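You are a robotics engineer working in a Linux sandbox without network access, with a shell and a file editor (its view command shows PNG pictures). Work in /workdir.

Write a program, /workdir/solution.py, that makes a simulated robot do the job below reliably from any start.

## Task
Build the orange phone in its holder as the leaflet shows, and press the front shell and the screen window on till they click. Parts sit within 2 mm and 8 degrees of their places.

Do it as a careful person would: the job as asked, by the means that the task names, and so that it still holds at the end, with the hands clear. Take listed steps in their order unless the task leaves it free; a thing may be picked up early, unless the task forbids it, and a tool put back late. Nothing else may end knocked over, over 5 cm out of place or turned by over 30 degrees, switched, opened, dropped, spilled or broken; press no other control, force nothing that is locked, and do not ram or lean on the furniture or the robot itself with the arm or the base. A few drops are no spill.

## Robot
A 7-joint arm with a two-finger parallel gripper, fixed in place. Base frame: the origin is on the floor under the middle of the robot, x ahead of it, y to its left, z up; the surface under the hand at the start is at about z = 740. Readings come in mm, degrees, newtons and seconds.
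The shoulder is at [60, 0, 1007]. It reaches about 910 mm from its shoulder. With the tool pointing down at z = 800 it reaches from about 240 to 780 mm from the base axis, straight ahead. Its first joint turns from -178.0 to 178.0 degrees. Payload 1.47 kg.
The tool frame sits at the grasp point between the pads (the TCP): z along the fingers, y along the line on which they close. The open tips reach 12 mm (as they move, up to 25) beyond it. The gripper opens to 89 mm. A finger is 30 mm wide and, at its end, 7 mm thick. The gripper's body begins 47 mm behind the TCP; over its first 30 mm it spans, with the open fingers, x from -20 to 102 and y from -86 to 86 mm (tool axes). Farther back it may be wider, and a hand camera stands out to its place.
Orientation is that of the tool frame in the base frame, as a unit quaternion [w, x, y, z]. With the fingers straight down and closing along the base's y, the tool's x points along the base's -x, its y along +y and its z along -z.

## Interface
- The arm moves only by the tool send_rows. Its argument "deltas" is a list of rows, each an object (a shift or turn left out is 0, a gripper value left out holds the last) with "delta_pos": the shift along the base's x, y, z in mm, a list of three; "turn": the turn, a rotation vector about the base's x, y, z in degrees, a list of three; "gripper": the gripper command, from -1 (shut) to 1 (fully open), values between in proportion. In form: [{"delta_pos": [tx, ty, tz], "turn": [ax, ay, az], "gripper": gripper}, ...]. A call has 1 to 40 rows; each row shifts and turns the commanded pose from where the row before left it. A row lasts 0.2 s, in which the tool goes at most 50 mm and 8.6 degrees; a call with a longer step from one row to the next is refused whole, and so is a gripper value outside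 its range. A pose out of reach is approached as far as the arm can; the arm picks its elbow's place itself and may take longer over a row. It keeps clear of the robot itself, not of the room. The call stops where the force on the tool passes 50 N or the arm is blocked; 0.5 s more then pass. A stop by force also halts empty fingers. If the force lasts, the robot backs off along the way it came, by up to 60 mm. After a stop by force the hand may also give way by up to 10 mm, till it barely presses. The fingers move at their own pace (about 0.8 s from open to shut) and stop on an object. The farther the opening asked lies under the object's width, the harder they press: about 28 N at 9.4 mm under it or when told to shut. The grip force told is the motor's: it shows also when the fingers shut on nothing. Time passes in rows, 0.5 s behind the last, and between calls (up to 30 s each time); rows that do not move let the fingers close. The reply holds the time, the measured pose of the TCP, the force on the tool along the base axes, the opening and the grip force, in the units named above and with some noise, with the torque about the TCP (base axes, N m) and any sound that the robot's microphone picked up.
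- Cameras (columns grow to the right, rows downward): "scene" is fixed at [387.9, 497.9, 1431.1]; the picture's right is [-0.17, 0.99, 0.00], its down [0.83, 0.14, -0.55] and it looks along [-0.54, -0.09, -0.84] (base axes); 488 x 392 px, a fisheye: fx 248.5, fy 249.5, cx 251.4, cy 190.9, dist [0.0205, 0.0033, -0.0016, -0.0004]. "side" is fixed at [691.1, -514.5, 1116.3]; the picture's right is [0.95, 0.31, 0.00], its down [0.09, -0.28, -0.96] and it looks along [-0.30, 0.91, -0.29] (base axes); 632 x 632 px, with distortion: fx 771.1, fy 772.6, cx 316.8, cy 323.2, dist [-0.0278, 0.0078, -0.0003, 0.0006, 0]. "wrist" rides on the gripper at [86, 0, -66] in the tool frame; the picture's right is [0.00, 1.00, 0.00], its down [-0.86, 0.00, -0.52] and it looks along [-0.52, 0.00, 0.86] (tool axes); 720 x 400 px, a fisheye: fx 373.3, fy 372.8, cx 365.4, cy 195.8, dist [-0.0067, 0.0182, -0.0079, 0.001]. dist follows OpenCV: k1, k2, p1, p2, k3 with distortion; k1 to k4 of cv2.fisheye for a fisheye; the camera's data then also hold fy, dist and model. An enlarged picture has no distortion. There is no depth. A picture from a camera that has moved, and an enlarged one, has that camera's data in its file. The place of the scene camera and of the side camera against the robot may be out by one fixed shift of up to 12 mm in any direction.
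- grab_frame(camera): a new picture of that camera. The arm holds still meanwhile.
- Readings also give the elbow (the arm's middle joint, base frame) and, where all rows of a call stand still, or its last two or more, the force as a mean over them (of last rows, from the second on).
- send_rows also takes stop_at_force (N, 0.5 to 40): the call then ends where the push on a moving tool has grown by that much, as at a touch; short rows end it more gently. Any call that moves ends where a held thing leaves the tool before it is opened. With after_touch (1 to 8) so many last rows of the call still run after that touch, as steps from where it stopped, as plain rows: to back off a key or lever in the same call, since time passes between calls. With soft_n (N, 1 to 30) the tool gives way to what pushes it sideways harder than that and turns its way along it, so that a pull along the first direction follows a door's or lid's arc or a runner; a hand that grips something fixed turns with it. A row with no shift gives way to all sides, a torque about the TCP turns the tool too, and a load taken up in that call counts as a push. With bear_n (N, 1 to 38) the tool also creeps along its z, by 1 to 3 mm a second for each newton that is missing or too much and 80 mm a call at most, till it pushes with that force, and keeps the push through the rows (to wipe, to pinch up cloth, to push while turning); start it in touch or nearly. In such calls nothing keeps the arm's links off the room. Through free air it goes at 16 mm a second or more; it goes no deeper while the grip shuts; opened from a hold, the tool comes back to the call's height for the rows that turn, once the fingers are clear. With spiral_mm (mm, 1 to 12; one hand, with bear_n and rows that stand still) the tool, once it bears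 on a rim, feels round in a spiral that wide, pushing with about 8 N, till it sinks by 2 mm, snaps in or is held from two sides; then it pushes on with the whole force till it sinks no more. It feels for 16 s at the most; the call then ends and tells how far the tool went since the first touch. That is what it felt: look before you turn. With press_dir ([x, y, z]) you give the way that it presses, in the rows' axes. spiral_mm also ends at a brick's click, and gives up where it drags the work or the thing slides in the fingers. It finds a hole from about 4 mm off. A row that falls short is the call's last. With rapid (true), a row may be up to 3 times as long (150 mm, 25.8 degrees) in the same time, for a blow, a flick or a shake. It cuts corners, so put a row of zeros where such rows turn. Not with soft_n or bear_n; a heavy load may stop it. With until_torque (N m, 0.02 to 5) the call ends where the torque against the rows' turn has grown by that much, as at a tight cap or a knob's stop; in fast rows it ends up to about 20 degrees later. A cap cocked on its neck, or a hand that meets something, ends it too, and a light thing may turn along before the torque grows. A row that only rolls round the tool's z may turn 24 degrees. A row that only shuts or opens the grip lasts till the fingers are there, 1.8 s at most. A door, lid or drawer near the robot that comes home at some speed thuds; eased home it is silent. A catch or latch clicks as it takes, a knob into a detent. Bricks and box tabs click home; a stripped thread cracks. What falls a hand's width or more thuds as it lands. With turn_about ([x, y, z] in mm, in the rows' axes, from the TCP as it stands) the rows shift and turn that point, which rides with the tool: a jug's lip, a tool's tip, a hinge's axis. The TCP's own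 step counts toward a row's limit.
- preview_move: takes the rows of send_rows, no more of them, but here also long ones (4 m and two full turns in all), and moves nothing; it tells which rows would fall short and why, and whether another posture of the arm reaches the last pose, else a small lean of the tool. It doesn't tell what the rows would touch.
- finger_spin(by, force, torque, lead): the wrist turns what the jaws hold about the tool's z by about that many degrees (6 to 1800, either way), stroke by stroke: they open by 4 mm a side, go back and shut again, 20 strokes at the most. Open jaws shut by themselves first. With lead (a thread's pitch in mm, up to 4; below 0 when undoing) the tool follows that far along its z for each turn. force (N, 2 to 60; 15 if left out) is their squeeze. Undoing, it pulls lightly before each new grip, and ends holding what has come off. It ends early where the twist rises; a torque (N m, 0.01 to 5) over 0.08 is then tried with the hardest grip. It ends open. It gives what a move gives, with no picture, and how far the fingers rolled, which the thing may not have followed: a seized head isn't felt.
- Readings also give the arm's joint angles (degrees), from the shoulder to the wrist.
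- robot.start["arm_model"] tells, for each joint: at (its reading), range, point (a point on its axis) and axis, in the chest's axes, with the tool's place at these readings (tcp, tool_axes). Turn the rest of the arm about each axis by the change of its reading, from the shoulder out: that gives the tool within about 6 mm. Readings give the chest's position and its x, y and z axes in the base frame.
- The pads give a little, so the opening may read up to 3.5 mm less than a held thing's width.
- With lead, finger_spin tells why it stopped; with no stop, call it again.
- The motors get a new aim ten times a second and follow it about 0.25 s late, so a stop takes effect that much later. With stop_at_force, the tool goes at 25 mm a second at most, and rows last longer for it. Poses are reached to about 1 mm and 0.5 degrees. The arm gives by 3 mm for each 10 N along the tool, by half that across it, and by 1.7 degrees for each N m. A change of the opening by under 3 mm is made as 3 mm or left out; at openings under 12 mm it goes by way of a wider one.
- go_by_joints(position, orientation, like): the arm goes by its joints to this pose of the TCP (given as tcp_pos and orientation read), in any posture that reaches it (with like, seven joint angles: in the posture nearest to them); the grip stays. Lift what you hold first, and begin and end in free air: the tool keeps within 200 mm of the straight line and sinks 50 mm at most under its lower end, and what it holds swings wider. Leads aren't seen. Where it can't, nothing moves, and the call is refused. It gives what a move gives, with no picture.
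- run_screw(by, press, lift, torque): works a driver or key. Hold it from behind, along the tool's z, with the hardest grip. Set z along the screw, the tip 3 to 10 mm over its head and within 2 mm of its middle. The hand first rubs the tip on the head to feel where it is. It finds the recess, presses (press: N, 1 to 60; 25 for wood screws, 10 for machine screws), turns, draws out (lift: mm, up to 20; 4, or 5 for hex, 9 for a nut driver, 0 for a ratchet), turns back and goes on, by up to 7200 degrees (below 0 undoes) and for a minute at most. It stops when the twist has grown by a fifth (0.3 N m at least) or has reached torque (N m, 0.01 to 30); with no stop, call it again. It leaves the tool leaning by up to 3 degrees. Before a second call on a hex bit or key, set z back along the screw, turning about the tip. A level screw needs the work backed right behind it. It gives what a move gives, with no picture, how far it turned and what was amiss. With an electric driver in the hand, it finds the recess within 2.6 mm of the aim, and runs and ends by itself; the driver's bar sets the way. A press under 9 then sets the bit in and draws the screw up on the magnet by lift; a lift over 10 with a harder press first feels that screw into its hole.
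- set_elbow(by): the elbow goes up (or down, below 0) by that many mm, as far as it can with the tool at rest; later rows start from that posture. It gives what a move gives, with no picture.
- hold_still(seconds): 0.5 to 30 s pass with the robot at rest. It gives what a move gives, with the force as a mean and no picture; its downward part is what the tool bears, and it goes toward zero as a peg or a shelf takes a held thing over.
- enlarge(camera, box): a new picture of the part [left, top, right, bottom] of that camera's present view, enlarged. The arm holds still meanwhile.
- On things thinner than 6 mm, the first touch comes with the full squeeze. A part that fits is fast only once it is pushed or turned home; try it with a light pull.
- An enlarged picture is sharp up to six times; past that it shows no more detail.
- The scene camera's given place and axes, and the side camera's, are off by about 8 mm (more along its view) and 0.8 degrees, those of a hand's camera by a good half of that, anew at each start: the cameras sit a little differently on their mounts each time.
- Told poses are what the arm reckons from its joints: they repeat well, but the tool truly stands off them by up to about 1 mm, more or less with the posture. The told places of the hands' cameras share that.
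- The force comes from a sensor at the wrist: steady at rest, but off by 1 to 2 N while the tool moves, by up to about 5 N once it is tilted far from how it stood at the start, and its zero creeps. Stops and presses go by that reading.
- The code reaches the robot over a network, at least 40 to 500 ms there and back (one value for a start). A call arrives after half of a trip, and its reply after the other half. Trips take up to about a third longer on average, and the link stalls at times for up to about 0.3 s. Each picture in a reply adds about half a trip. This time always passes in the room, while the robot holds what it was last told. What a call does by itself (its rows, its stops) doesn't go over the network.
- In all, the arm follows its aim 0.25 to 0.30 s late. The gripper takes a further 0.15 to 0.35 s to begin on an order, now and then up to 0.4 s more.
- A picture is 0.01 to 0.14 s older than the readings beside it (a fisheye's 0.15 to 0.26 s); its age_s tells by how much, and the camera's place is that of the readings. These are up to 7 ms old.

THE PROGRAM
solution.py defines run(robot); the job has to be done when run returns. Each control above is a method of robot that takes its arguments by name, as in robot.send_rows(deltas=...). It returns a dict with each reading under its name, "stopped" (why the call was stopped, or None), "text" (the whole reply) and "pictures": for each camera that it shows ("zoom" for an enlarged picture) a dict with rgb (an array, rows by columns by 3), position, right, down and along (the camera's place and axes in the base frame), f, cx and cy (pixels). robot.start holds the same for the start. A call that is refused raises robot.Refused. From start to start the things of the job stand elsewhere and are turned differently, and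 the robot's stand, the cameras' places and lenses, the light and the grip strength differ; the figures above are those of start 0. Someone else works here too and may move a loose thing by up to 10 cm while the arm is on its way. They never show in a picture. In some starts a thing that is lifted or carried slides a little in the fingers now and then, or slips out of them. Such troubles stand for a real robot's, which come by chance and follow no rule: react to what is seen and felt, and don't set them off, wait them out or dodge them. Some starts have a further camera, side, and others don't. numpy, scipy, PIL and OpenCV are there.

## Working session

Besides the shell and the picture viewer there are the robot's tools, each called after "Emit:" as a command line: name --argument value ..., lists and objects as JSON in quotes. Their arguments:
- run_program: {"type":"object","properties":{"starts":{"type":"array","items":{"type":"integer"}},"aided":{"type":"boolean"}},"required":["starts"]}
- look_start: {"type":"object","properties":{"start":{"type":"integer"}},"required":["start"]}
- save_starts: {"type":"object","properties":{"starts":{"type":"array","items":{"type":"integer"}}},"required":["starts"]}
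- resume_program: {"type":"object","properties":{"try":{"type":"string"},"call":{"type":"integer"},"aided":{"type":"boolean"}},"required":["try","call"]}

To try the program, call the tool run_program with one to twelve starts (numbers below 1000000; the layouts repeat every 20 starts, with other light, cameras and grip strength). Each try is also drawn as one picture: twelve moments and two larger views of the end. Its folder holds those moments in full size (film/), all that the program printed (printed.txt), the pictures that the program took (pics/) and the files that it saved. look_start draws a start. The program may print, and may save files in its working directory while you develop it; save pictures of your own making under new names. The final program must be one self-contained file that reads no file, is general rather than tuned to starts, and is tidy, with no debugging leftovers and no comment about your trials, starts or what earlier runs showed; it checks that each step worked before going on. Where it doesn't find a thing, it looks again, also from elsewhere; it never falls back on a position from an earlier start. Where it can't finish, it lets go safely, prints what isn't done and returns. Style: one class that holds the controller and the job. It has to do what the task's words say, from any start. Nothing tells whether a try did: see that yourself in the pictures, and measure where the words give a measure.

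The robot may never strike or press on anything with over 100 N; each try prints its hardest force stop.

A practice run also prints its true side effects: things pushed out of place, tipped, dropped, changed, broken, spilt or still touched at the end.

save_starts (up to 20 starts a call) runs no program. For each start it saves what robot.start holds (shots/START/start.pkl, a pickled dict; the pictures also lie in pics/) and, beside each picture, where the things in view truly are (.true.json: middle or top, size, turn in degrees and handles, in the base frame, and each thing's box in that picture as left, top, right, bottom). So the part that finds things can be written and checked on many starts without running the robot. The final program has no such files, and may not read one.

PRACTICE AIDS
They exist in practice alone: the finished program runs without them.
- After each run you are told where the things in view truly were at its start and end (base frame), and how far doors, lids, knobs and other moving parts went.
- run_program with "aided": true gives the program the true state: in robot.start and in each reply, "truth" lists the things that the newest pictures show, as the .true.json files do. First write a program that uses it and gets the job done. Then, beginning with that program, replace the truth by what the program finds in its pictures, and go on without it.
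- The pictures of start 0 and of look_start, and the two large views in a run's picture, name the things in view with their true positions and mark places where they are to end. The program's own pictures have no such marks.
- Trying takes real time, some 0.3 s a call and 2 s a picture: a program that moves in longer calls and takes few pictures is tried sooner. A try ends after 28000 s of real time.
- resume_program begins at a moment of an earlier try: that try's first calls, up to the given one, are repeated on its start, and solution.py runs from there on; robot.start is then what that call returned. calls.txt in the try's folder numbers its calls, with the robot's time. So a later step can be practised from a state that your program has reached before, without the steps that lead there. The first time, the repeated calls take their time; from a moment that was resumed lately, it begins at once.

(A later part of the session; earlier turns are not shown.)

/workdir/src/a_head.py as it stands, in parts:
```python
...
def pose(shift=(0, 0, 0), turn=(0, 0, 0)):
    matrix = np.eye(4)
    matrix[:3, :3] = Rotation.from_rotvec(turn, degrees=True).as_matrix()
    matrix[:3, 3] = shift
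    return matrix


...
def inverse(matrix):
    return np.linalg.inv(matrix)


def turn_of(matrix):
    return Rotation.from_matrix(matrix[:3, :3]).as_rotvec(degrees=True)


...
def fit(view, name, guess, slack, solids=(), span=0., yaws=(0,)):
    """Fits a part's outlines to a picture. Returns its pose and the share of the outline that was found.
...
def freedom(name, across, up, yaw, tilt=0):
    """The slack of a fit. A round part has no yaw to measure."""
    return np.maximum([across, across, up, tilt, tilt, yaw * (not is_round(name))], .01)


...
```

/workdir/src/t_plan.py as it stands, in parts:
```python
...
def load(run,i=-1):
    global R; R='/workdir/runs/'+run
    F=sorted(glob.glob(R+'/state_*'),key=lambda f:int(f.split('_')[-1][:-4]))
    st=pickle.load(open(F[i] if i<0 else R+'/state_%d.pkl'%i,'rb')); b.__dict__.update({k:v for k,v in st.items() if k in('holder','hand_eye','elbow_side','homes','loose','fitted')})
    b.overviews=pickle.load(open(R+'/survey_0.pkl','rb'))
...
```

View /workdir/v/a.png

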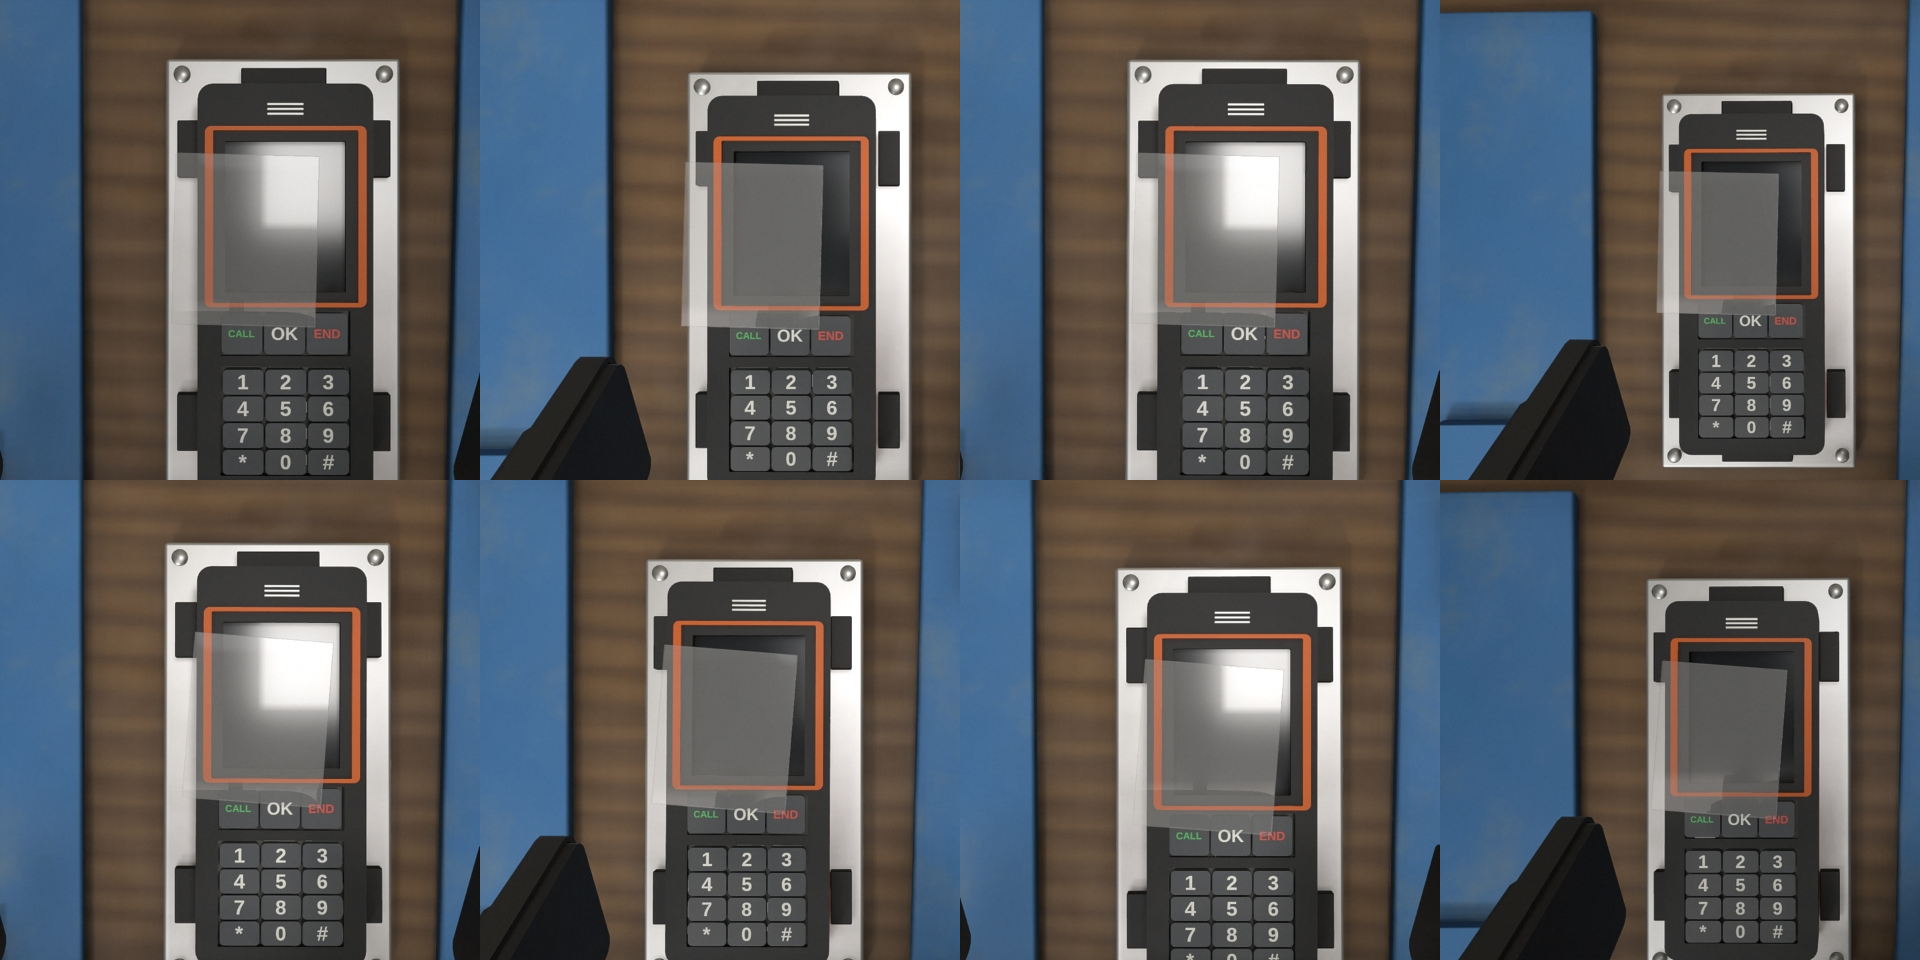

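```bash
cd /workdir/src && sed -n 1,272p a_head.py
```

```text
"""Builds the orange phone in its holder, part by part as the leaflet shows.

Lengths are in mm and angles in degrees. Poses are 4 x 4 matrices. Every part has its origin in the
middle of its underside, with y toward the earpiece end of the phone and z up.
"""
import re
from functools import lru_cache
from itertools import islice, product

import cv2
import numpy as np
from scipy.ndimage import gaussian_filter1d, median_filter
from scipy.optimize import least_squares, linprog
from scipy.spatial.transform import Rotation

SHOULDER = (60, 0, 1007)
TABLE = 740.0
MAT_TOP, HOLDER_TOP, POST_TOP = TABLE + 6, TABLE + 10, TABLE + 13

MAT, WOOD, ORANGE, GREEN = (70, 110, 150), (110, 80, 55), (200, 105, 55), (60, 110, 70)
BLACK, KEY, GREY, SILVER, GOLD = (50, 50, 50), (85, 85, 85), (140, 140, 135), (205, 200, 190), (215, 175, 80)

# Cues: how the colour changes from just outside an outline to just inside it.
LIGHTER, DARKER = (.33, .33, .33), (-.33, -.33, -.33)
WARMER, COOLER, REDDER = (.5, 0, -.5), (-.5, 0, .5), (1, 0, 0)
LESS_BLUE, MORE_GREEN, GREENER, PALER, ANY = (0, 0, -1), (0, 1, 0), (-.6, .5, -.6), (.4, 0, .6), (0, 0, 0)


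def face(x, y, width, length, height, colour, cue, foot=None, corner=.6, wheel=False):
    """A patch of a part as seen from above; a length of 0 makes it a disc, and a wheel is a disc on its rim.

    Its outline shows at `height`, and at `foot` on the side that faces the camera. Without a cue
    the outline is not measured.
    """
    return dict(x=x, y=y, width=width, length=length, height=height, colour=colour, cue=cue,
                foot=height if foot is None else foot, corner=corner, wheel=wheel)


HOUSING_POCKETS = {
    'cell': (0, -14, 38, 56), 'motor': (16, 27, 8, 16), 'ringer': (-12, 28, 20, 0),
    'earphone connector': (-19, 47.5, 8, 13), 'camera': (2, 47, 10, 10),
    'left diode': (-11, 60, 9, 9), 'right diode': (11, 60, 9, 9),
    'mouthpiece': (11, -60.3, 8, 0), 'charging connector': (-7, -60.3, 13, 8), 'aerial': (0, -49, 44, 8)}
BOARD_POCKETS = {'earpiece': (0, 58.5, 15, 7), 'screen': (0, 24, 44, 56),
                 'number pad': (0, -43.5, 44, 37), 'call keys': (0, -14.5, 44, 16)}
HOLDER_STOPS = ([(x, y, 7.92, 19.9) for x in (-33.3, 33.3) for y in (-48, 48)]
                + [(0, y, 29.9, 7.92) for y in (-72.3, 72.3)])
CONTACTS = [face(x, y, 6.05, 0, 1.1, SILVER, LIGHTER) for x in (-14, 0, 14) for y in (-56.5, -47.85, -39.2, -30.55, -14.5)]
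DIODE = [face(0, 0, 9, 9, 4.1, SILVER, ANY, corner=.9), face(0, 0, 6.5, 0, 4.6, GOLD, LESS_BLUE, 4.2)]

FACES = {
    'holder': [face(0, 0, 82, 160, 0, SILVER, None)]
    + [face(*stop, 3.3, BLACK, DARKER, 0, 1) for stop in HOLDER_STOPS],
    'housing': [face(0, 0, 58, 136, 6, ORANGE, WARMER, 0, 6), face(0, 0, 54.4, 132.4, 4, GREY, COOLER, 6, 10)]
    + [face(x, y, w + .7, l and l + .7, 4, ORANGE, LESS_BLUE, corner=.8) for x, y, w, l in HOUSING_POCKETS.values()]
    + [face(x, y, 8, 9, 8.4, ORANGE, None) for x in (-22.5, 22.5) for y in (-62, 62)],
    'cell': [face(0, 0, 37.7, 55.7, 6, SILVER, REDDER, 0, .9), face(0, 19.7, 38, 16.6, 6, (55, 90, 165), None),
             face(0, 18.5, 27, 5.5, 6, (150, 165, 200), None), face(0, -17, 24, 8, 6, GREY, None)]
    + [face(0, y, 27, 3.6, 6, GREY, None) for y in (3.7, -2.4)]
    + [face(x, 26.3, 3, 3, 6, GOLD, WARMER, corner=.4) for x in (-12, -7, -2)],
    'motor': [face(0, 0, 8, 16, 5.5, (50, 95, 165), (-1, 0, .3), 0, .9), face(0, 0, 5, 7, 5.9, SILVER, REDDER, corner=.4)],
    'ringer': [face(0, 0, 20, 0, 3.6, BLACK, LESS_BLUE, 0), face(0, 0, 15.1, 0, 5.8, SILVER, LIGHTER)],
    'earphone connector': [face(0, 0, 8, 13, 5.5, (75, 145, 85), (0, .5, -.5), 0, .9),
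                           face(0, 0, 2, 9, 5.9, GOLD, REDDER, corner=.4)],
    'camera': [face(0, 0, 10, 10, 5.5, BLACK, LESS_BLUE, 0, .9), face(0, 0, 7, 7, 5.9, GOLD, REDDER, corner=.4)],
    'left diode': DIODE,
    'right diode': DIODE,
    'mouthpiece': [face(0, 0, 8, 0, 5.7, (175, 60, 55), WARMER, 0), face(0, 0, 4.5, 0, 5.9, GOLD, MORE_GREEN)],
    'charging connector': [face(0, 0, 12.7, 7.7, 5.5, SILVER, REDDER, 0, .9)]
    + [face(x, 0, 1.35, 3.1, 5.9, BLACK, DARKER, corner=.3) for x in (-3.15, 3.15)],
    'aerial': [face(0, 0, 44, 8, 5.5, (205, 160, 60), WARMER, 0, .9)]
    + [face(0, y, 36.2, 1.3, 5.9, ORANGE, (.3, -1, 0), corner=.3) for y in (-2, 2)],
    'board': [face(0, 0, 50, 127, 3, GREEN, GREENER, 0, 3)]
    + [face(x, y, w + .7, l + .7, 3, GREEN, ANY, corner=1.5) for x, y, w, l in BOARD_POCKETS.values()]
    + CONTACTS + [face(x, 60, 3.25, 0, 3, BLACK, ANY) for x in (-21.5, 21.5)],
    'contacts': [face(0, 0, 50, 127, 3, GREEN, None)] + CONTACTS,
    'earpiece': [face(0, 0, 15, 7, 3.6, GREY, REDDER, 0, .9), face(0, 0, 11, 3.6, 3.8, BLACK, DARKER, corner=.4)],
    'screen': [face(0, 0, 43.25, 55.3, 4, SILVER, REDDER), face(0, 0, 40.75, 51.6, 4, BLACK, DARKER)],
    'number pad': [face(0, 0, 44, 37, 2.1, GREY, REDDER, 0, 1.5), face(0, 0, 41.45, 34.4, 7.4, KEY, DARKER, 2.4, 2.5)]
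    + [face(x, y, 2.5, 4, 7.4, SILVER, None) for x in (-14, 0, 14) for y in (-13, -4.3, 4.3, 13)]
    + [face(x, 0, .7, 34.6, 7.4, BLACK, DARKER, corner=.35) for x in (-7.05, 7.05)]
    + [face(0, y, 41.6, .7, 7.4, BLACK, DARKER, corner=.35) for y in (-8.8, 0, 8.8)],
    'call keys': [face(0, 0, 44, 16, 2.1, GREY, REDDER, 0, 1.5), face(0, 0, 41.45, 13.4, 7.4, KEY, DARKER, 2.4, 2.5),
                  face(-2.1, 0, 4.3, 0, 7.4, SILVER, LIGHTER), face(-2.1, 0, 2.6, 0, 7.4, KEY, DARKER),
                  face(2.3, 0, 3.4, 4.2, 7.4, GREY, None), face(-14, 0, 9, 2.6, 7.4, (85, 140, 95), None),
                  face(14, 0, 9, 2.6, 7.4, (160, 90, 85), None)]
    + [face(x, 0, .7, 11, 7.4, BLACK, DARKER, corner=.35) for x in (-7.05, 7.05)],
    'shell': [face(0, 0, 57.8, 135.8, 9.9, BLACK, LESS_BLUE, 0, 7), face(0, 24, 53, 59.4, 11.05, ORANGE, WARMER, 9.9, 3),
              face(0, 24, 48, 56.8, 9.9, BLACK, COOLER, 11.05, 1.5)]
    + [face(0, y, w, l, 9.9, MAT, None) for y, w, l in ((-43.5, 42.8, 35.85), (-14.5, 42.8, 14.9), (24, 39.85, 49.85))]
    + [face(0, y, 12, .7, 9.9, SILVER, LIGHTER, corner=.3) for y in (58, 59.6, 61.2)],
    'window': [face(0, 0, 46.8, 55.9, 1, (115, 128, 145), PALER, 0)],
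}


def size_of(faces):
    height = 6 if faces is DIODE else round(max(f['height'] for f in faces))
    return faces[0]['width'], faces[0]['length'] or faces[0]['width'], height


def tumbled(name):
    """The looks of a stray part on any ground: top up and, if it is small, on its back, a side or an end.

    A plain face has its longer side along x.
    """
    body, *marks = FACES[name]
    looks = {(name, 'top'): [body if body['cue'] is PALER else {**body, 'cue': ANY}, *marks]}
    long, short = sorted(size_of(FACES[name])[:2], reverse=True)
    thick = max(f['height'] for f in FACES[name]) - .2
    if short < 30:
        sides = {'back': (long, short * bool(body['length']), thick), 'side': (long, thick, short)}
        if short < long < 20:
            sides['end'] = short, thick, long
        looks.update({(name, side): [face(0, 0, *size, body['colour'], ANY, 0, .9)] for side, size in sides.items()})
    return looks


LOOKS = {name: tumbled(name) for name in FACES}
LOOKS['ringer']['ringer', 'side'] = [face(0, 0, 20, 5.8, 20, BLACK, None), face(0, .9, 20, 4, 10, BLACK, ANY, wheel=True),
                                     face(0, -2, 15.1, 1.8, 10, SILVER, REDDER, corner=.4, wheel=True)]
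FACES.update({look: faces for looks in LOOKS.values() for look, faces in looks.items()})
SIZES = {name: size_of(faces) for name, faces in FACES.items()}

# Solid blocks (x, y, width, length, bottom, top) of the things that aren't simply a box.
BLOCKS = {
    'holder': [(0, 0, 82, 160, -10, 0)] + [(*stop, 0, 3.3) for stop in HOLDER_STOPS],
    'housing': [(0, 0, 58, 136, 0, 4)]
    + [block for s in (-1, 1) for block in (
        (28.1 * s, 0, 1.8, 136, 0, 6), (0, 67.1 * s, 58, 1.8, 0, 6), (22.5 * s, 62, 8, 9, 0, 8.4),
        (22.5 * s, -62, 8, 9, 0, 8.4), (21.5 * s, 60, 2.4, 2.4, 0, 13), (26 * s, -60, 1.6, 6, 0, 12))],
    'number pad': [(0, 0, 44, 37, 0, 2.4), (0, 0, 41.45, 34.4, 0, 7.4)],
    'call keys': [(0, 0, 44, 16, 0, 2.4), (0, 0, 41.45, 13.4, 0, 7.4)],
    'shell': [(0, y, 58, length, 0, 9.9) for y, length in ((-64.7, 6.6), (-23.8, 3.6), (-4, 6.1), (58.45, 19.1))]
    + [block for s in (-1, 1) for block in ((25.2 * s, 0, 7.6, 136, 0, 9.9), (20.7 * s, 24, 1.6, 50, 0, 9.9),
                                            (25.25 * s, 24, 2.5, 59.4, 0, 11.05), (0, 24 + 29.05 * s, 53, 1.3, 0, 11.05))],
}

# The leaflet's steps: what each part goes on, where it sits there, and the height of the edge it has to pass.
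STEPS = {
    'housing': ('holder', (0, 0, 0), 3.3),
    **{name: ('housing', (*HOUSING_POCKETS[name][:2], 2), 4) for name in HOUSING_POCKETS},
    'board': ('housing', (0, 0, 8.4), 13),
    **{name: ('board', (*BOARD_POCKETS[name][:2], 1.1), 3) for name in BOARD_POCKETS},
    'shell': ('housing', (0, 0, 6), 13),
    'window': ('shell', (0, 24, 9.9), 13.05),
}

# How to hold a part: the hand's yaws against it and its leans in order of choice, the height of the fingertips on
# the part, and the top and width of what they pinch. A leaning hand holds by the fingers' lower corners, which
# keeps the fingers off the neighbours.
ACROSS, ALONG, STEEP, SHALLOW = (0, 180), (-90, 90), (25, 30, 35, 20), (10, 15, 20, 25, 30)
GRIPS = {
    'housing': (ACROSS, SHALLOW, 1.5, 6, 58),
    'cell': (ACROSS, (15, 20, 25, 30, 35), 3.4, 6, 38),
    'motor': (ACROSS, STEEP, 3.4, 5.7, 8),
    'ringer': ((-38,), (*STEEP, 39), 1.4, 3.6, 20),
    'earphone connector': (ACROSS, (30, 35, 25), 3.3, 5.7, 8),
    'camera': (ACROSS, STEEP, 2.4, 5.7, 10),
    'left diode': (ALONG, (30, 25, 35), 1.9, 4.2, 9),
    'right diode': (ALONG, (30, 25, 35), 1.9, 4.2, 9),
    'mouthpiece': (ALONG, STEEP, 2.4, 5.7, 8),
    'charging connector': (ALONG, STEEP, 3.3, 5.7, 8),
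    'aerial': (ACROSS, STEEP, 3.3, 5.7, 44),
    'board': (ACROSS, SHALLOW, -1.5, 3, 50),
    'earpiece': (ACROSS, STEEP, 1.4, 3.7, 15),
    'screen': (ACROSS, SHALLOW, 1.5, 4, 44),
    'number pad': (ACROSS, (15, 20, 25, 10), 3.6, 7.4, 41.6),
    'call keys': (ACROSS, (20, 25, 15), 3.6, 7.4, 41.6),
    'shell': (ACROSS, SHALLOW, 3, 9.9, 58),
    'window': (ACROSS, (0,), -2, 1, 46.8),
}

# These go in inner edge first, as the outer finger has to stay above the housing's rim.
TIPPED = {'left diode': 6.5, 'right diode': 6.5, 'mouthpiece': -6.5}

# Beside these, the fingertips have to be above the housing's rim before they open.
WIDE = ('cell', 'aerial')

# A part that is to be rolled onto its next face is taken at this lean.
ROLL_LEAN = 58

# How far the fingertips have to get below the top of a stray part for a sure grip.
FIRM_BITE = 2.3
CHART_GRAIN = .7

# How far the parts that carry others can shift and turn in their seats.
PLAY = {'housing': (.45, .4), 'board': (1.1, .8), 'shell': (.6, .4)}

# In the housing, the board's contacts are the only marks on it that can't be taken for other edges.
MARKS = {'board': 'contacts'}

# Where a fingertip feels whether a part is down, if not in the middle of its top.
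FEEL_AT = {'housing': (0, 0, 2), 'board': (0, 4, 1.1), 'number pad': (0, 0, 7.4), 'call keys': (0, 0, 7.4),
           'shell': (0, 9.3, 11.05)}
CLICKING = ('shell', 'window')
UNPROPPED = ('housing', 'shell')
COVERED = {'board': 'housing', 'shell': 'board'}
FELT_FLAT = ('screen', 'number pad', 'call keys', *CLICKING)
TURNS = (0, 180, 30, -30, 60, 90, -60, -90, 120, -120, 150, -150)
ATTEMPTS = 6

# How far each joint is to stay from the ends of its range. The first and the fourth keep the arm off its own base.
JOINT_MARGINS = np.array([19, 5, 5, 12, 5, 5, 8])

# Places in the holder's frame from above which the mats on its two sides are in view.
LOOKOUTS = [(-165, -110), (-165, 20), (165, 20), (165, -110)]
SPARE_LOOKOUTS = [(240, -40), (90, -40), (-90, -40), (-240, -40)]

# The leaflet stands behind the holder and leans back, and other people's things stand beyond the left mat.
# These corners of the hand have to stay clear of them.
LEAFLET_FOOT, LEAFLET_SLOPE, MATS_END, MATS_FRONT, CLUTTER_HEIGHT = 135, .36, -290, -150, 55
HAND = [(x, s * y, z) for x, y, z in ((102, 30, -47), (102, 30, -77), (20, 86, -47), (-58, 35, -84), (-55, 55, -230))
        for s in (-1, 1)]


def pose(shift=(0, 0, 0), turn=(0, 0, 0)):
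    matrix = np.eye(4)
    matrix[:3, :3] = Rotation.from_rotvec(turn, degrees=True).as_matrix()
    matrix[:3, 3] = shift
    return matrix


def shifted(matrix, shift):
    return pose(shift) @ matrix


def raised(matrix, height):
    return shifted(matrix, (0, 0, max(0, height - matrix[2, 3])))


def apply(matrix, points):
    return np.asarray(points, float) @ matrix[:3, :3].T + matrix[:3, 3]


def inverse(matrix):
    return np.linalg.inv(matrix)


def turn_of(matrix):
    return Rotation.from_matrix(matrix[:3, :3]).as_rotvec(degrees=True)


def yaw_of(matrix):
    return np.degrees(np.arctan2(matrix[1, 0], matrix[0, 0]))


def bearing_of(matrix):
    return np.degrees(np.arctan2(matrix[1, 3], matrix[0, 3] - SHOULDER[0]))


def distance(one, other):
    """How far apart two poses are, seen from above."""
    return np.linalg.norm(one[:2, 3] - other[:2, 3])


def attitude(yaw, lean):
    """Fingers down and leaning toward the camera's side, which at a yaw of 0 is +y."""
    down = np.eye(4)
    down[:3, :3] = [[0, 1, 0], [1, 0, 0], [0, 0, -1]]
    return pose(turn=(0, 0, yaw)) @ pose(turn=(lean, 0, 0)) @ down


def lookout(bearing):
    """A tool pose high above the table, with the camera looking down."""
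    return pose(SHOULDER, (0, 0, bearing - 90)) @ pose((0, 420, 95)) @ attitude(0, 30)


def tip_at(point, yaw, lean, opening):
    """The tool pose that puts the lowest place midway between the fingertips on a point."""
    tool = attitude(yaw, lean)
    return shifted(tool, np.asarray(point) - apply(tool, (-15 * np.sign(lean), 0, finger_reach(opening))))
```

```bash
cd /workdir/src && sed -n 273,671p a_head.py; cat ../t_win.py
```

```text
def finger_reach(opening):
    """How far the fingertips stand beyond the TCP; they swing on links of 55 mm."""
    return np.sqrt(55 ** 2 - ((opening - 18) / 2) ** 2) - 29.95


def is_small(name):
    return min(SIZES[name][:2]) < 30


def is_round(name):
    return not FACES[name][0]['length']


def any_turn(name):
    return [0] if is_round(name) else range(-180, 180, 10 if max(SIZES[name]) < 25 else 6)


def blocks_of(name):
    width, length, height = SIZES[name]
    return BLOCKS.get(name, [(0, 0, width, length, 0, height)])


def underside(name, where):
    """Points spread over the underside of a part."""
    across, along = np.array(SIZES[name][:2]) / 2 - (1 if is_small(name) else 2.5)
    return apply(where, [(x, y, 0) for x in np.linspace(-across, across, int(across) + 3)
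                         for y in np.linspace(-along, along, int(along) + 3) if not is_round(name) or np.hypot(x, y) <= across])


def finger_blocks(opening):
    tip = finger_reach(opening)
    return [block for s in (-1, 1) for block in ((0, s * (opening / 2 + 3.5), 30, 7, tip - 22, tip),
                                                 (0, s * (opening / 2 + 14), 34, 28, -47, tip - 22))]


@lru_cache
def finger_points(opening):
    """Points on the ends of the fingers and on the sides that a leaning hand turns down."""
    points = []
    for _, middle, width, thickness, root, end in finger_blocks(opening):
        section = ([(-width / 2, z) for z in np.arange(root, end, 2)]
                   + [(x, end) for x in np.arange(-width / 2, width / 2 + 1, 2)])
        points += [(x, middle + y, z) for y in np.linspace(-thickness / 2, thickness / 2, int(thickness / 1.7)) for x, z in section]
    return np.array(points)


def outline_of(name):
    """Samples along a part's outlines. Columns: x, y, normal (2), far height, near height, cue (3), inner."""
    spacing = np.clip(max(SIZES[name]) / 20, .7, 2.5)
    rows = []
    for f in FACES[name]:
        if f['cue'] is None:
            continue
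        if f['length']:
            samples = []
            for nx, ny in ((0, 1), (1, 0), (0, -1), (-1, 0)):
                half = (f['width'] if ny else f['length']) / 2 - f['corner']
                for t in np.linspace(-half, half, int(2 * half / spacing) + 2):
                    samples.append((nx * f['width'] / 2 + t * ny, ny * f['length'] / 2 + t * nx, nx, ny))
        else:
            angles = np.linspace(0, 2 * np.pi, max(12, int(np.pi * f['width'] / spacing)), endpoint=False)
            samples = [(np.cos(a) * f['width'] / 2, np.sin(a) * f['width'] / 2, np.cos(a), np.sin(a)) for a in angles]
        inner = bool(rows)
        for x, y, nx, ny in samples:
            bulge = np.sqrt(f['width'] ** 2 / 4 - x ** 2) if f['wheel'] and ny else 0
            rows.append((x + f['x'], y + f['y'], nx, ny, f['height'] + bulge, f['foot'] - bulge, *f['cue'], inner))
    return np.array(rows)


def template_of(name, grain):
    """The part from above on its ground, at `grain` mm a pixel."""
    fine = 4 / grain
    columns, rows = (2 * int((side / 2 + 3) / grain) + 1 for side in SIZES[name][:2])
    image = np.full((4 * rows, 4 * columns, 3), WOOD if name == 'holder' else MAT, np.float32)
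    y, x = np.mgrid[:4 * rows, :4 * columns]
    x, y = (x + .5 - 2 * columns) / fine, (y + .5 - 2 * rows) / fine
    for f in FACES[name]:
        dx, dy = abs(x - f['x']), abs(y - f['y'])
        inside = (dx < f['width'] / 2) & (dy < f['length'] / 2) if f['length'] else np.hypot(dx, dy) < f['width'] / 2
        image[inside] = f['colour']
    return cv2.GaussianBlur(cv2.resize(image, (columns, rows), interpolation=cv2.INTER_AREA), (0, 0), .8)


def project(view, points):
    local = apply(inverse(view['camera']), points)
    flat = local[..., :2] / np.maximum(local[..., 2:], 1e-3)
    if view['fisheye'] is not None:
        radius = np.maximum(np.linalg.norm(flat, axis=-1, keepdims=True), 1e-9)
        angle = np.arctan(radius)
        flat = flat / radius * angle * np.polyval([*view['fisheye'][::-1], 1], angle ** 2)
    return view['centre'] + view['focal'] * flat


def sample(image, pixels):
    pixels = pixels.astype(np.float32)
    return cv2.remap(np.float32(image), pixels[..., 0], pixels[..., 1], cv2.INTER_LINEAR, borderMode=cv2.BORDER_REPLICATE)


def in_picture(view, pixels, margin):
    return ((pixels > margin) & (pixels < np.array(view['image'].shape[1::-1]) - 1 - margin)).all(-1)


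def hidden(points, eye, solids, grow=1.):
    """Which points lie behind one of the solids, each a pose with its blocks, as seen from the eye."""
    covered = np.zeros(len(points), bool)
    for where, blocks in solids:
        start, end = apply(inverse(where), points), apply(inverse(where), eye)
        ray = end - start + 1e-9
        for x, y, width, length, bottom, top in blocks:
            low = (np.array([x - width / 2 - grow, y - length / 2 - grow, bottom]) - start) / ray
            high = (np.array([x + width / 2 + grow, y + length / 2 + grow, top - .3]) - start) / ray
            covered |= np.maximum(np.minimum(low, high).max(1), 0) < np.minimum(np.maximum(low, high).min(1), 1)
    return covered


def is_mat(colours):
    return colours[..., 2] > 1.35 * colours[..., 0] + 8


def contrast(change, cues):
    return np.where(cues.any(-1), (change * cues).sum(-1), np.linalg.norm(change, axis=-1) / 1.7)


def prepared(view, name):
    """A clear part shows by raising the weakest of the three colours, whatever it lies on."""
    if FACES[name][0]['cue'] is not PALER:
        return view
    return {**view, 'image': np.repeat((view['image'] * view['balance']).min(-1, keepdims=True), 3, -1)}


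def find_edges(view, where, points, normals, cues, reach):
    """Looks across each outline sample for its edge: the pixel found, the normal and the edge's strength."""
    pixels = project(view, apply(where, points))
    along = project(view, apply(where, points + .1 * np.cross((0, 0, 1), normals))) - pixels
    along /= np.linalg.norm(along, axis=1, keepdims=True)
    across = along[:, ::-1] * (-1, 1)
    outward = project(view, apply(where, points + .1 * normals)) - pixels
    across *= np.sign((across * outward).sum(1, keepdims=True))
    steps = np.arange(-round(reach) - 4, round(reach) + 4.1, .5)
    line = pixels[:, None] + across[:, None] * steps[:, None]
    profile = np.mean([sample(view['image'], line + along[:, None] * k) for k in (-3, -1.5, 0, 1.5, 3)], axis=0)
    edge = contrast(-2 * gaussian_filter1d(profile, 2, axis=1, order=1), cues[:, None])
    peaks = (edge >= np.roll(edge, 1, 1)) & (edge >= np.roll(edge, -1, 1))
    best = np.argmax((edge * peaks * np.exp(-.5 * (steps / reach) ** 2))[:, 8:-8], 1) + 8
    index = np.arange(len(best))
    before, strength, after = edge[index, best - 1], edge[index, best], edge[index, best + 1]
    offset = steps[best] + np.clip(.25 * (before - after) / np.minimum(before - 2 * strength + after, -1e-6), -.5, .5)
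    return pixels + across * offset[:, None], across, strength * peaks[index, best]


def fit(view, name, guess, slack, solids=(), span=0., yaws=(0,)):
    """Fits a part's outlines to a picture. Returns its pose and the share of the outline that was found.

    `slack` is how far each of the three shifts and three turns may be off from the guess. `span` and
    `yaws` widen the first search; `solids` may hide the part.
    """
    view, outline, eye = prepared(view, name), outline_of(name), view['camera'][:3, 3]
    near = ((apply(inverse(guess), eye)[:2] - outline[:, :2]) * outline[:, 2:4]).sum(1) > 0
    points = np.c_[outline[:, :2], np.where(near, outline[:, 5], outline[:, 4])]
    placed = apply(guess, points)
    seen = in_picture(view, project(view, placed), 8) & ~hidden(placed, eye, solids)
    seen &= ~hidden(placed, eye, [(guess, BLOCKS.get(name, []))], -.3)
    if seen.sum() < 12:
        return guess, 0.
    points, normals, cues = points[seen], np.c_[outline[seen, 2:4], np.zeros(seen.sum())], outline[seen, 6:9]
    pixel = np.linalg.norm(placed[seen] - eye, axis=1).mean() / view['focal'][0]
    grain = max(.3, 1.5 * pixel, span / 20)
    change = np.zeros(6)
    if span:
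        soft = cv2.GaussianBlur(view['image'], (0, 0), max(.7, .5 * grain / pixel))
        ticks = np.arange(-round(span / grain), round(span / grain) + 1) * grain
        shifts = np.array([(x, y, 0) for x in ticks for y in ticks])
        few, best = slice(None, None, 1 + len(points) // 160), -np.inf
        for yaw in yaws:
            inside, outside = (sample(soft, project(view, apply(guess, apply(
                pose(turn=(0, 0, yaw)), points[few] + side * normals[few]) + shifts[:, None])))
                for side in (-grain, grain))
            score = np.tanh(contrast(inside - outside, cues[few]) / 30).mean(1) - np.hypot(*shifts.T[:2]) / span / 30
            if score.max() > best:
                best, change = score.max(), np.r_[shifts[score.argmax()], 0, 0, yaw]

    def moved(by):
        return guess @ pose(by[:3], by[3:])

    stiffness = np.diag(1 / np.square(slack))
    for reach in np.maximum(np.array([2.5, 1.5, .8, .8]) * grain / pixel, 2):
        edges, across, strength = find_edges(view, moved(change), points, normals, cues, reach)

        def misses(by):
            return ((project(view, apply(moved(by), points)) - edges) * across).sum(1)

        slope = np.array([misses(change + 1e-3 * axis) - misses(change) for axis in np.eye(6)]).T * 1e3
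        for _ in range(5):
            miss = misses(change)
            weight = np.tanh(np.maximum(strength, 0) / 4) ** 2 / (1 + (miss / max(.5, reach / 5)) ** 2)
            weighted = slope.T * weight
            change -= np.linalg.solve(weighted @ slope + stiffness, weighted @ miss + stiffness @ change)
    found = (abs(misses(change)) < max(1., .15 / pixel)) * np.tanh(np.maximum(strength, 0) / 3)
    inner = outline[seen, 9] > 0
    if inner.any() and not inner.all():
        # A part has to show its marks, and against the mat its outer outline too.
        around = sample(view['image'], project(view, apply(moved(change), points + 3 * normals))[None, ~inner])
        if name != 'holder' and is_mat(around).mean() > .5:
            return moved(change), min(found.mean(), 2 * found[inner].mean(), 2 * found[~inner].mean())
        if is_small(name):
            return moved(change), min(found.mean(), 2 * found[inner].mean())
    return moved(change), found.mean()


def freedom(name, across, up, yaw, tilt=0):
    """The slack of a fit. A round part has no yaw to measure."""
    return np.maximum([across, across, up, tilt, tilt, yaw * (not is_round(name))], .01)


def fit_loosely(view, name, guess, solids, span, yaws):
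    """Fits a part at the guessed height and tilt, or at others if that fits clearly better."""
    where, found = fit(view, name, guess, freedom(name, 5, 0, 5), solids, span, yaws)
    raised, found_raised = fit(view, name, where, freedom(name, 5, 5, 5), solids, 1.5)
    if found_raised > found + .1:
        where, found = raised, found_raised
    tilted, found_tilted = fit(view, name, where, freedom(name, 5, 5, 5, 8), solids, 2)
    return (tilted, found_tilted) if found_tilted > found + .15 else (where, found)


def fit_holder(view, guess, span):
    """Fits the holder while the camera's place on the hand, and so its distance from the holder, is in doubt."""
    ray = guess[:3, 3] - view['camera'][:3, 3]
    fits = []
    for farther in (0, -6, 6, -12, 12, -18, 18, -24, 24):
        where = shifted(guess, farther * ray / np.linalg.norm(ray))
        for reach, yaws in ((span, (-3, -1.5, 0, 1.5, 3)), (2, (0,))):
            where, found = fit(view, 'holder', where, (10, 10, 10, 2, 2, 3), view['fingers'], reach, yaws)
        fits.append((where, found))
        if found > .95:
            break
    return max(fits, key=lambda item: item[1])


def crossing(eyes, points):
    """The point nearest to all the lines of sight from these eyes through these points."""
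    rays = np.subtract(points, eyes)
    rays /= np.linalg.norm(rays, axis=1, keepdims=True)
    across = np.eye(3) - rays[:, :, None] * rays[:, None]
    return np.linalg.solve(across.sum(0), np.einsum('nij,nj->i', across, eyes))


def tints(image):
    """Two hues and a faint brightness, all zero on the mat, so that shadows and gloss count little."""
    def raw(colours):
        red, green, blue = np.moveaxis(np.float32(colours), -1, 0)
        total = red + green + blue
        return np.stack([(red - blue) / (total + 30), (green - (red + blue) / 2) / (total + 30), .1 * np.log(total + 30)], -1)

    return raw(image) - raw(MAT)


def ground_point(eye, direction, height):
    return eye + direction * (height - eye[2]) / direction[2]


def spot(view, name, yaws, height):
    """Places in a picture that look like the part lying at that height, as (likeness, pose), best first."""
    grain = .7 if max(SIZES[name]) < 25 else 1.4
    template = template_of(name, grain)
    eye, top = view['camera'][:3, 3], height + np.median([f['height'] for f in FACES[name]])
    middle = ground_point(eye, view['camera'][:3, 2], top)
    ticks = np.arange(-view['field'], view['field'], grain)
    grid = np.stack([*np.meshgrid(ticks, ticks), np.zeros((len(ticks),) * 2)], -1)
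    corner = np.array(template.shape[1::-1]) // 2
    found = []
    for yaw in yaws:
        plane = pose(middle, (0, 0, yaw))
        pixels = project(view, apply(plane, grid))
        plan = sample(view['image'], pixels) * view['balance']
        plan[~in_picture(view, pixels, 0)] = MAT
        pattern = cv2.matchTemplate(plan[..., 0], template[..., 0], cv2.TM_CCOEFF_NORMED)
        unlike = cv2.matchTemplate(tints(plan), tints(template), cv2.TM_SQDIFF) / np.square(tints(template)).sum()
        likeness = .45 * pattern + .55 * (1 - unlike)
        for _ in range(3):
            _, best, _, at = cv2.minMaxLoc(likeness)
            found.append((best, plane @ pose((*ticks[at + corner], height - top))))
            cv2.circle(likeness, at, int(corner.min()), -1, -1)
    return sorted(found, key=lambda item: -item[0])


def arrivals(before, after, name, known):
    """Points at which something like the part has turned up between two pictures from one place, likeliest first.

    `known` holds the corners of the things that are known to have come or gone.
    """
    eye, grain, near = after['camera'][:3, 3], .5, np.ones((5, 5))
    ticks = np.arange(-after['field'], after['field'], grain)
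    grid = np.stack([*np.meshgrid(ticks, ticks), np.zeros((len(ticks),) * 2)], -1)
    grid += ground_point(eye, after['camera'][:3, 2], HOLDER_TOP)
    plans, shown = [], True
    for view in (before, after):
        pixels = project(view, grid)
        plans.append(cv2.GaussianBlur(sample(view['image'], pixels) * after['balance'], (0, 0), .8))
        shown &= in_picture(view, pixels, 2)
    old, new = np.log(np.float32(plans) + 25)
    # The arm's shadow changes broad areas.
    window = int(2.5 * min(SIZES[name][:2]) + 24) // 4
    shade = median_filter((new - old)[4::8, 4::8], (window, window, 1))
    new -= cv2.resize(shade, new.shape[:2])
    # What the earlier picture shows a millimetre away doesn't count as a change.
    change = np.linalg.norm(new - np.clip(new, cv2.erode(old, near), cv2.dilate(old, near)), axis=-1) * shown
    changed = (change > .13).astype(np.uint8)
    for corners in known:
        spots = np.array([ground_point(eye, corner - eye, HOLDER_TOP) for corner in corners]) - grid[0, 0]
        hull = cv2.convexHull(np.int32(spots[:, :2] / grain))
        cv2.polylines(cv2.fillConvexPoly(changed, hull, 0), [hull], True, 0, 7)
    changed = cv2.morphologyEx(changed, cv2.MORPH_OPEN, np.ones((3, 3)))
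    count, labels = cv2.connectedComponents(cv2.morphologyEx(changed, cv2.MORPH_CLOSE, near))
    palette, area, found = tints([f['colour'] for f in FACES[name]]), np.prod(SIZES[name][:2]) / grain ** 2, []
    for blob in (labels == label for label in range(1, count)):
        unlike = np.linalg.norm(tints(plans[1][blob])[:, None] - palette, axis=-1).min(1)
        weight = change[blob] * np.exp(-(unlike / .16) ** 2)
        point = np.average(grid[blob], 0, weight + 1e-3)
        if blob.sum() < 5 * area and weight.sum() > area / 100 and not hidden(point[None], eye, after['fingers'], 3)[0]:
            found.append((weight.sum() / max(area, blob.sum()), point))
    return [point for score, point in sorted(found, key=lambda item: -item[0]) if score > .04]


def stands_out(view, look, where):
    """The share of a look's outer outline that has the part's one colour inside and another outside."""
    outline = outline_of(look)
    outline = outline[outline[:, 9] == 0]
    inside, outside = (np.log(sample(view['image'], project(view, apply(where, np.c_[
        outline[:, :2] + side * outline[:, 2:4], outline[:, 4]]))[None])[0] * view['balance'] + 25) for side in (-.7, 1.2))
    colour = np.median(inside, axis=0)
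    off = colour - np.log(np.add(FACES[look][0]['colour'], 25))
    likeness = np.clip(2.5 - abs(off.mean()) / .35 - np.linalg.norm(off - off.mean()) / .25, 0, 1)
    return likeness * np.mean(np.linalg.norm(outside - colour, axis=1) > .06 + 1.5 * np.linalg.norm(inside - colour, axis=1))


def askew(view, look, guess):
    """Poses round a guess at which a part's outlines match a picture: level ones near by, then any."""
    view, outline, eye = prepared(view, look), outline_of(look), view['camera'][:3, 3]
    outline = outline[::1 + len(outline) // 130]
    points, normals = outline[:, [0, 1, 4]], outline[:, 2:5] * (1, 1, 0)
    grain = max(SIZES[look]) ** .6 / 10
    soft = cv2.GaussianBlur(view['image'], (0, 0), .6 * grain * view['focal'][0] / np.linalg.norm(guess[:3, 3] - eye))
    shifts = np.array([(x, y, 0) for x in range(-15, 16) for y in range(-15, 16)]) * 1.2 * grain
    offsets = (project(view, guess[:3, 3] + shifts) - project(view, guess[:3, 3]))[:, None]
    steepest, matches, plain = np.degrees(np.arctan2(25, SIZES[look][1::-1])), [], []
    for share, way in [(0, 0)] + [(share, np.radians(way)) for share in (.3, .65, 1) for way in range(0, 360, 45)]:
        tilt = share * steepest * (np.cos(way), np.sin(way))
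        for yaw in range(-40, 41, 4):
            where = guess @ pose(turn=(0, 0, yaw)) @ pose(turn=(*tilt, 0))
            inside, outside = (sample(soft, project(view, apply(where, points + side * normals)) + offsets)
                               for side in (-grain, grain))
            score = np.tanh(contrast(inside - outside, outline[:, 6:9]) / 15).mean(1)
            matches.append((score.max(), shifted(where, shifts[score.argmax()])))
            if not share:
                score -= np.hypot(*shifts.T[:2]) / grain / 60
                plain.append((score.max(), shifted(where, shifts[score.argmax()])))
    return [where for found, count in ((plain, 2), (matches, 6))
            for _, where in sorted(found, key=lambda match: -match[0])[:count]]


def fit_askew(view, look, guess, solids):
    """Fits a long part that may lie turned, and tilted against something."""
    def refined(where):
        for _ in range(3):
            where, found = fit(view, look, where, freedom(look, 5, 5, 5, 8), solids, 2.5, (-2, 0, 2))
        return where, found

    best = max(map(refined, askew(view, look, guess)), key=lambda item: item[1])
    for rise, pitch, roll in [*np.diag([6, 6, 8]), *np.diag([-6, -6, -8]), (6, 6, 0), (6, -6, 0), (-6, 6, 0), (-6, -6, 0)]:
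        if .35 < best[1] < .85:
            best = max(best, refined(shifted(best[0], (0, 0, rise)) @ pose(turn=(pitch, roll, 0))), key=lambda item: item[1])
    return best


def recognise(view, name, guess, solids, span):
    """Tries all the looks of a stray part near a guessed pose. Returns the best as (score, look, pose)."""
    if not is_small(name):
        where, found = fit_askew(view, (name, 'top'), guess, solids)
        return found, (name, 'top'), where
    fits = []
    for look in LOOKS[name]:
        width, length, _ = SIZES[look]
        widest = 180 if look == ('ringer', 'side') else 45 if width == length else 90
        yaws = [0] if is_round(look) else np.arange(-widest, widest, min(7.5, 120 / max(width, length)))
        where, found = fit(view, look, guess, freedom(look, 5, 1, 90), solids, span, yaws)
        if look[1] == 'top' and width > 25 and found < .8:
            tilted, found_tilted = fit_askew(view, look, guess, solids)
            if found_tilted > max(.6, found + .1):
                where, found = tilted, found_tilted
        marked = (look[1] == 'top') * np.clip(4 * found - 1.5, 0, 1)
        fits.append(((found + stands_out(view, look, where)) / 2 + .3 * marked, look, where))
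    score, look, where = max(fits, key=lambda item: item[0])
    if look == ('call keys', 'top'):
        # Only the red and the green lettering tell the two ends apart.
        lettering = [[(side * x, y, 7.4) for x in np.linspace(10, 18, 25) for y in (-1, 0, 1)] for side in (-1, 1)]
        left, right = sample(view['image'], project(view, apply(where, lettering))).mean(1) @ (1, -1, 0)
        where = where @ pose(turn=(0, 0, 180 * (left > right)))
    return score, look, where
import sys,pickle,re,glob,time
exec(open('/workdir/src/a_head.py').read())
np.set_printoptions(precision=1,suppress=True)
tiles=[]
for d in sorted(glob.glob('runs/0[23][0-9]_*')):
    if d[5:8]<'028': continue
    L=open(d+'/log.txt').read().split('\n'); seen=set()
    st=sorted(glob.glob(d+'/state_*.pkl'),key=lambda s:int(s.split('_')[-1][:-4])); H=pickle.load(open(st[-1],'rb'))['holder']
    for i,l in enumerate(L):
        if l.startswith('EXAMINE'):
            F=[x for x in L[i:i+14] if 'fit#' in x]
            if not F or 'window' not in F[0]: continue
            k=int(re.search(r'fit#(\d+)',F[0])[1]); f=pickle.load(open(d+'/fit%04d.pkl'%k,'rb')); name='window'
            p=np.array([float(x) for x in re.search(r'\[(.*?)\]',l)[1].split()]); key=tuple(np.round(p[:2]/25))
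            if key in seen: continue
            seen.add(key)
            v=f['view']; im=cv2.imread(d+'/img%04d.jpg'%v['id']); v['image']=im[:,:,::-1].astype(np.float32)
            guess=H@pose(p); t=time.time()
            s,look,w=recognise(v,name,guess,f['solids'],3.5); R=inverse(H)@w
            print(d[5:],k,'s=%.2f'%s,R[:3,3],turn_of(R),'%.0fs'%(time.time()-t),flush=True)
            for q in project(v,apply(w,outline_of(look)[:,[0,1,4]])): cv2.circle(im,tuple(q.astype(int).tolist()),3,(0,255,0),-1)
            im=cv2.resize(im,(280,280),interpolation=cv2.INTER_AREA); cv2.putText(im,'%s #%d %.2f'%(d[-4:],k,s),(4,16),0,.5,(0,255,255),1); tiles.append(im)
while len(tiles)%6: tiles.append(tiles[0]*0)
cv2.imwrite('v/a.png',np.vstack([np.hstack(tiles[i:i+6]) for i in range(0,len(tiles),6)]))
```

```bash
cd /workdir && cat > t_win2.py <<'E'
import sys,pickle,re,glob,time
exec(open('/workdir/src/a_head.py').read())
np.set_printoptions(precision=1,suppress=True)
d='runs/036_start1203'
st=sorted(glob.glob(d+'/state_*.pkl'),key=lambda s:int(s.split('_')[-1][:-4])); H=pickle.load(open(st[-1],'rb'))['holder']
look=('window','top')
for k in (406,460,677,731,732,786,1004,1058):
    f=pickle.load(open(d+'/fit%04d.pkl'%k,'rb')); v=f['view']; im=cv2.imread(d+'/img%04d.jpg'%v['id']); v['image']=im[:,:,::-1].astype(np.float32)
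    for z in (17.1,):
        g=H@pose((-12,16,z))
        w,s=fit(v,look,g,freedom(look,5,0,5),f['solids'],6,(-8,-4,0,4,8)); w,s=fit(v,look,w,freedom(look,5,0,5),f['solids'],2,(-2,0,2))
        R=inverse(H)@w; w2,s2=fit(v,look,w,freedom(look,5,5,5,8),f['solids'],2); R2=inverse(H)@w2
        print(k,z,'%.2f'%s,R[:3,3],turn_of(R),'free %.2f'%s2,R2[:3,3],turn_of(R2))
E
python t_win2.py; sed -n 1600,1665p runs/036_start1203/log.txt | cut -c1-150 | awk 'NR<12 || NR%3==0'
```

```text
406 17.1 0.47 [-14.7  15.9  17.1] [ 0.  -0.  -0.2] free 0.70 [-14.3  15.1  20.3] [12.1  0.2 -1.6]
460 17.1 0.94 [-12.7  15.9  17.1] [ 0.   0.  -1.4] free 0.94 [-12.8  15.9  16.9] [ 0.1  0.4 -1.4]
677 17.1 0.48 [-14.7  19.8  17.1] [-0.   0.  -0.2] free 0.57 [-15.   19.9  15.5] [ 0.3 -2.4 -0.2]
731 17.1 0.95 [-12.8  16.2  17.1] [ 0.   0.  -1.4] free 0.95 [-12.8  16.2  17.2] [-0.   0.4 -1.4]
732 17.1 0.48 [-14.6  19.6  17.1] [-0.  -0.  -0.1] free 0.58 [-14.6  19.4  18.2] [ 1.  -2.3 -0.3]
786 17.1 0.76 [-7.1 15.4 17.1] [ 0.  -0.  -4.5] free 0.87 [-7.  15.3 17.1] [ 1.7 -0.9 -4.6]
1004 17.1 0.58 [-7.6 15.  17.1] [ 0.  -0.  -4.4] free 0.68 [-7.5 15.  16.1] [-3.7  2.2 -4.7]
1058 17.1 0.78 [-7.4 15.5 17.1] [ 0.  -0.  -4.5] free 0.87 [-7.4 15.4 17.1] [ 1.3 -0.8 -4.6]
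      793 send t=1638.6 p=[639.7, 319.4, 816.8] F=[-0.9, -1.0, 0.8] o=59.8   
RECOVER window
   state 793
      794 send t=1642.5 p=[546.7, 296.4, 938.1] F=[-1.6, -1.1, 0.4] o=88.7 [-49, 36, 83, 124, -55, 30, 22]  
   arrivals#795 ['[-13.21 18.56]', '[-120.97 -81.04]']
EXAMINE [-15.58 16.05 12.93][-0.00 0.00 -0.00] 3.5
      796 send t=1646.3 p=[610.2, 296.9, 861.9] F=[-1.8, -1.0, 0.3] o=88.7 [-32, 46, 63, 112, -66, 26, 23]  
   fit#406 window/top f=0.64 d=[-0.62 -1.03 7.52] [12.62 0.80 -1.64] at [-14.31 15.04 20.45] [12.62 0.80 -1.64]
   fit#407 window/top f=0.69 d=[-0.02 -0.04 -0.05] [-0.05 -0.45 0.03] at [-14.33 15.01 20.39] [12.57 0.35 -1.66]
   fit#408 window/top f=0.69 d=[-0.00 -0.00 -0.00] [-0.00 -0.01 0.00] at [-14.33 15.01 20.39] [12.57 0.34 -1.66]
   fit#409 window/top f=0.59 d=[-0.40 3.14 0.92] [0.67 -3.20 -4.23] at [-15.26 20.12 13.85] [0.78 -3.17 -0.23]
   fit#410 window/top f=0.59 d=[-0.02 -0.01 -0.01] [0.08 -0.23 -0.01] at [-15.27 20.11 13.83] [0.86 -3.40 -0.24]
   fit#413 window/top f=0.51 d=[-0.00 -0.01 0.02] [-0.17 -0.18 0.02] at [-15.19 16.15 13.37] [14.38 -0.21 -1.89]
   fit#416 window/top f=0.51 d=[0.01 -0.06 0.07] [0.31 0.01 -0.04] at [-15.33 16.15 13.01] [12.90 -2.52 -1.97]
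   fit#419 window/top f=0.54 d=[-0.01 -0.38 2.43] [0.31 2.77 0.08] at [-14.78 16.19 16.98] [-6.82 9.67 0.10]
   fit#422 window/top f=0.69 d=[-0.02 -0.04 -0.05] [-0.05 -0.45 0.03] at [-14.33 15.01 20.39] [12.57 0.35 -1.66]
   fit#425 window/top f=0.71 d=[-1.34 -1.06 3.40] [15.60 -1.59 0.17] at [-14.37 15.10 20.05] [11.69 0.18 -1.59]
   fit#428 window/top f=0.70 d=[0.03 0.28 0.73] [0.54 0.09 -0.03] at [-14.83 16.81 15.69] [24.90 4.17 -2.19]
   fit#431 window/top f=0.68 d=[-0.01 0.10 -0.31] [1.25 0.20 -0.05] at [-14.37 16.61 19.53] [27.43 4.42 -2.33]
   fit#434 window/top f=0.57 d=[-0.01 0.06 -0.33] [0.97 -0.14 -0.02] at [-14.84 18.06 15.61] [32.21 4.72 -2.61]
   fit#437 window/top f=0.70 d=[0.07 0.19 0.47] [0.35 -0.03 -0.01] at [-14.83 16.81 15.71] [24.91 4.17 -2.19]
   fit#440 window/top f=0.59 d=[0.00 0.37 0.04] [1.83 0.12 -0.06] at [-15.20 18.27 12.58] [30.93 4.82 -2.50]
   fit#443 window/top f=0.70 d=[0.16 0.09 2.05] [-3.63 -1.13 0.33] at [-14.34 15.01 20.35] [12.54 0.31 -1.65]
   fit#446 window/top f=0.70 d=[0.03 0.25 0.63] [0.46 0.11 -0.03] at [-14.83 16.81 15.70] [24.90 4.17 -2.19]
   fit#449 window/top f=0.69 d=[-0.00 -0.03 -0.06] [-0.04 -0.01 0.00] at [-14.26 16.57 20.45] [28.00 4.46 -2.36]
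   fit#452 window/top f=0.56 d=[-0.03 -0.08 -0.51] [-0.72 -0.16 0.05] at [-14.25 19.40 20.46] [14.82 3.17 -1.45]
   fit#455 window/top f=0.59 d=[0.00 0.03 0.07] [0.03 0.02 -0.00] at [-15.20 18.27 12.59] [30.94 4.82 -2.50]
   fit#458 window/top f=0.68 d=[0.01 0.06 0.20] [0.18 0.02 -0.01] at [-15.49 17.12 10.29] [20.81 3.75 -1.95]
      798 send t=1654.7 p=[641.9, 264.6, 862.0] F=[-1.6, -0.9, 0.6] o=88.7 [-35, 49, 63, 109, -63, 28, 16]  
EXAMINE [-120.11 -80.33 1.94][-0.00 0.00 -0.00] 3.5
```

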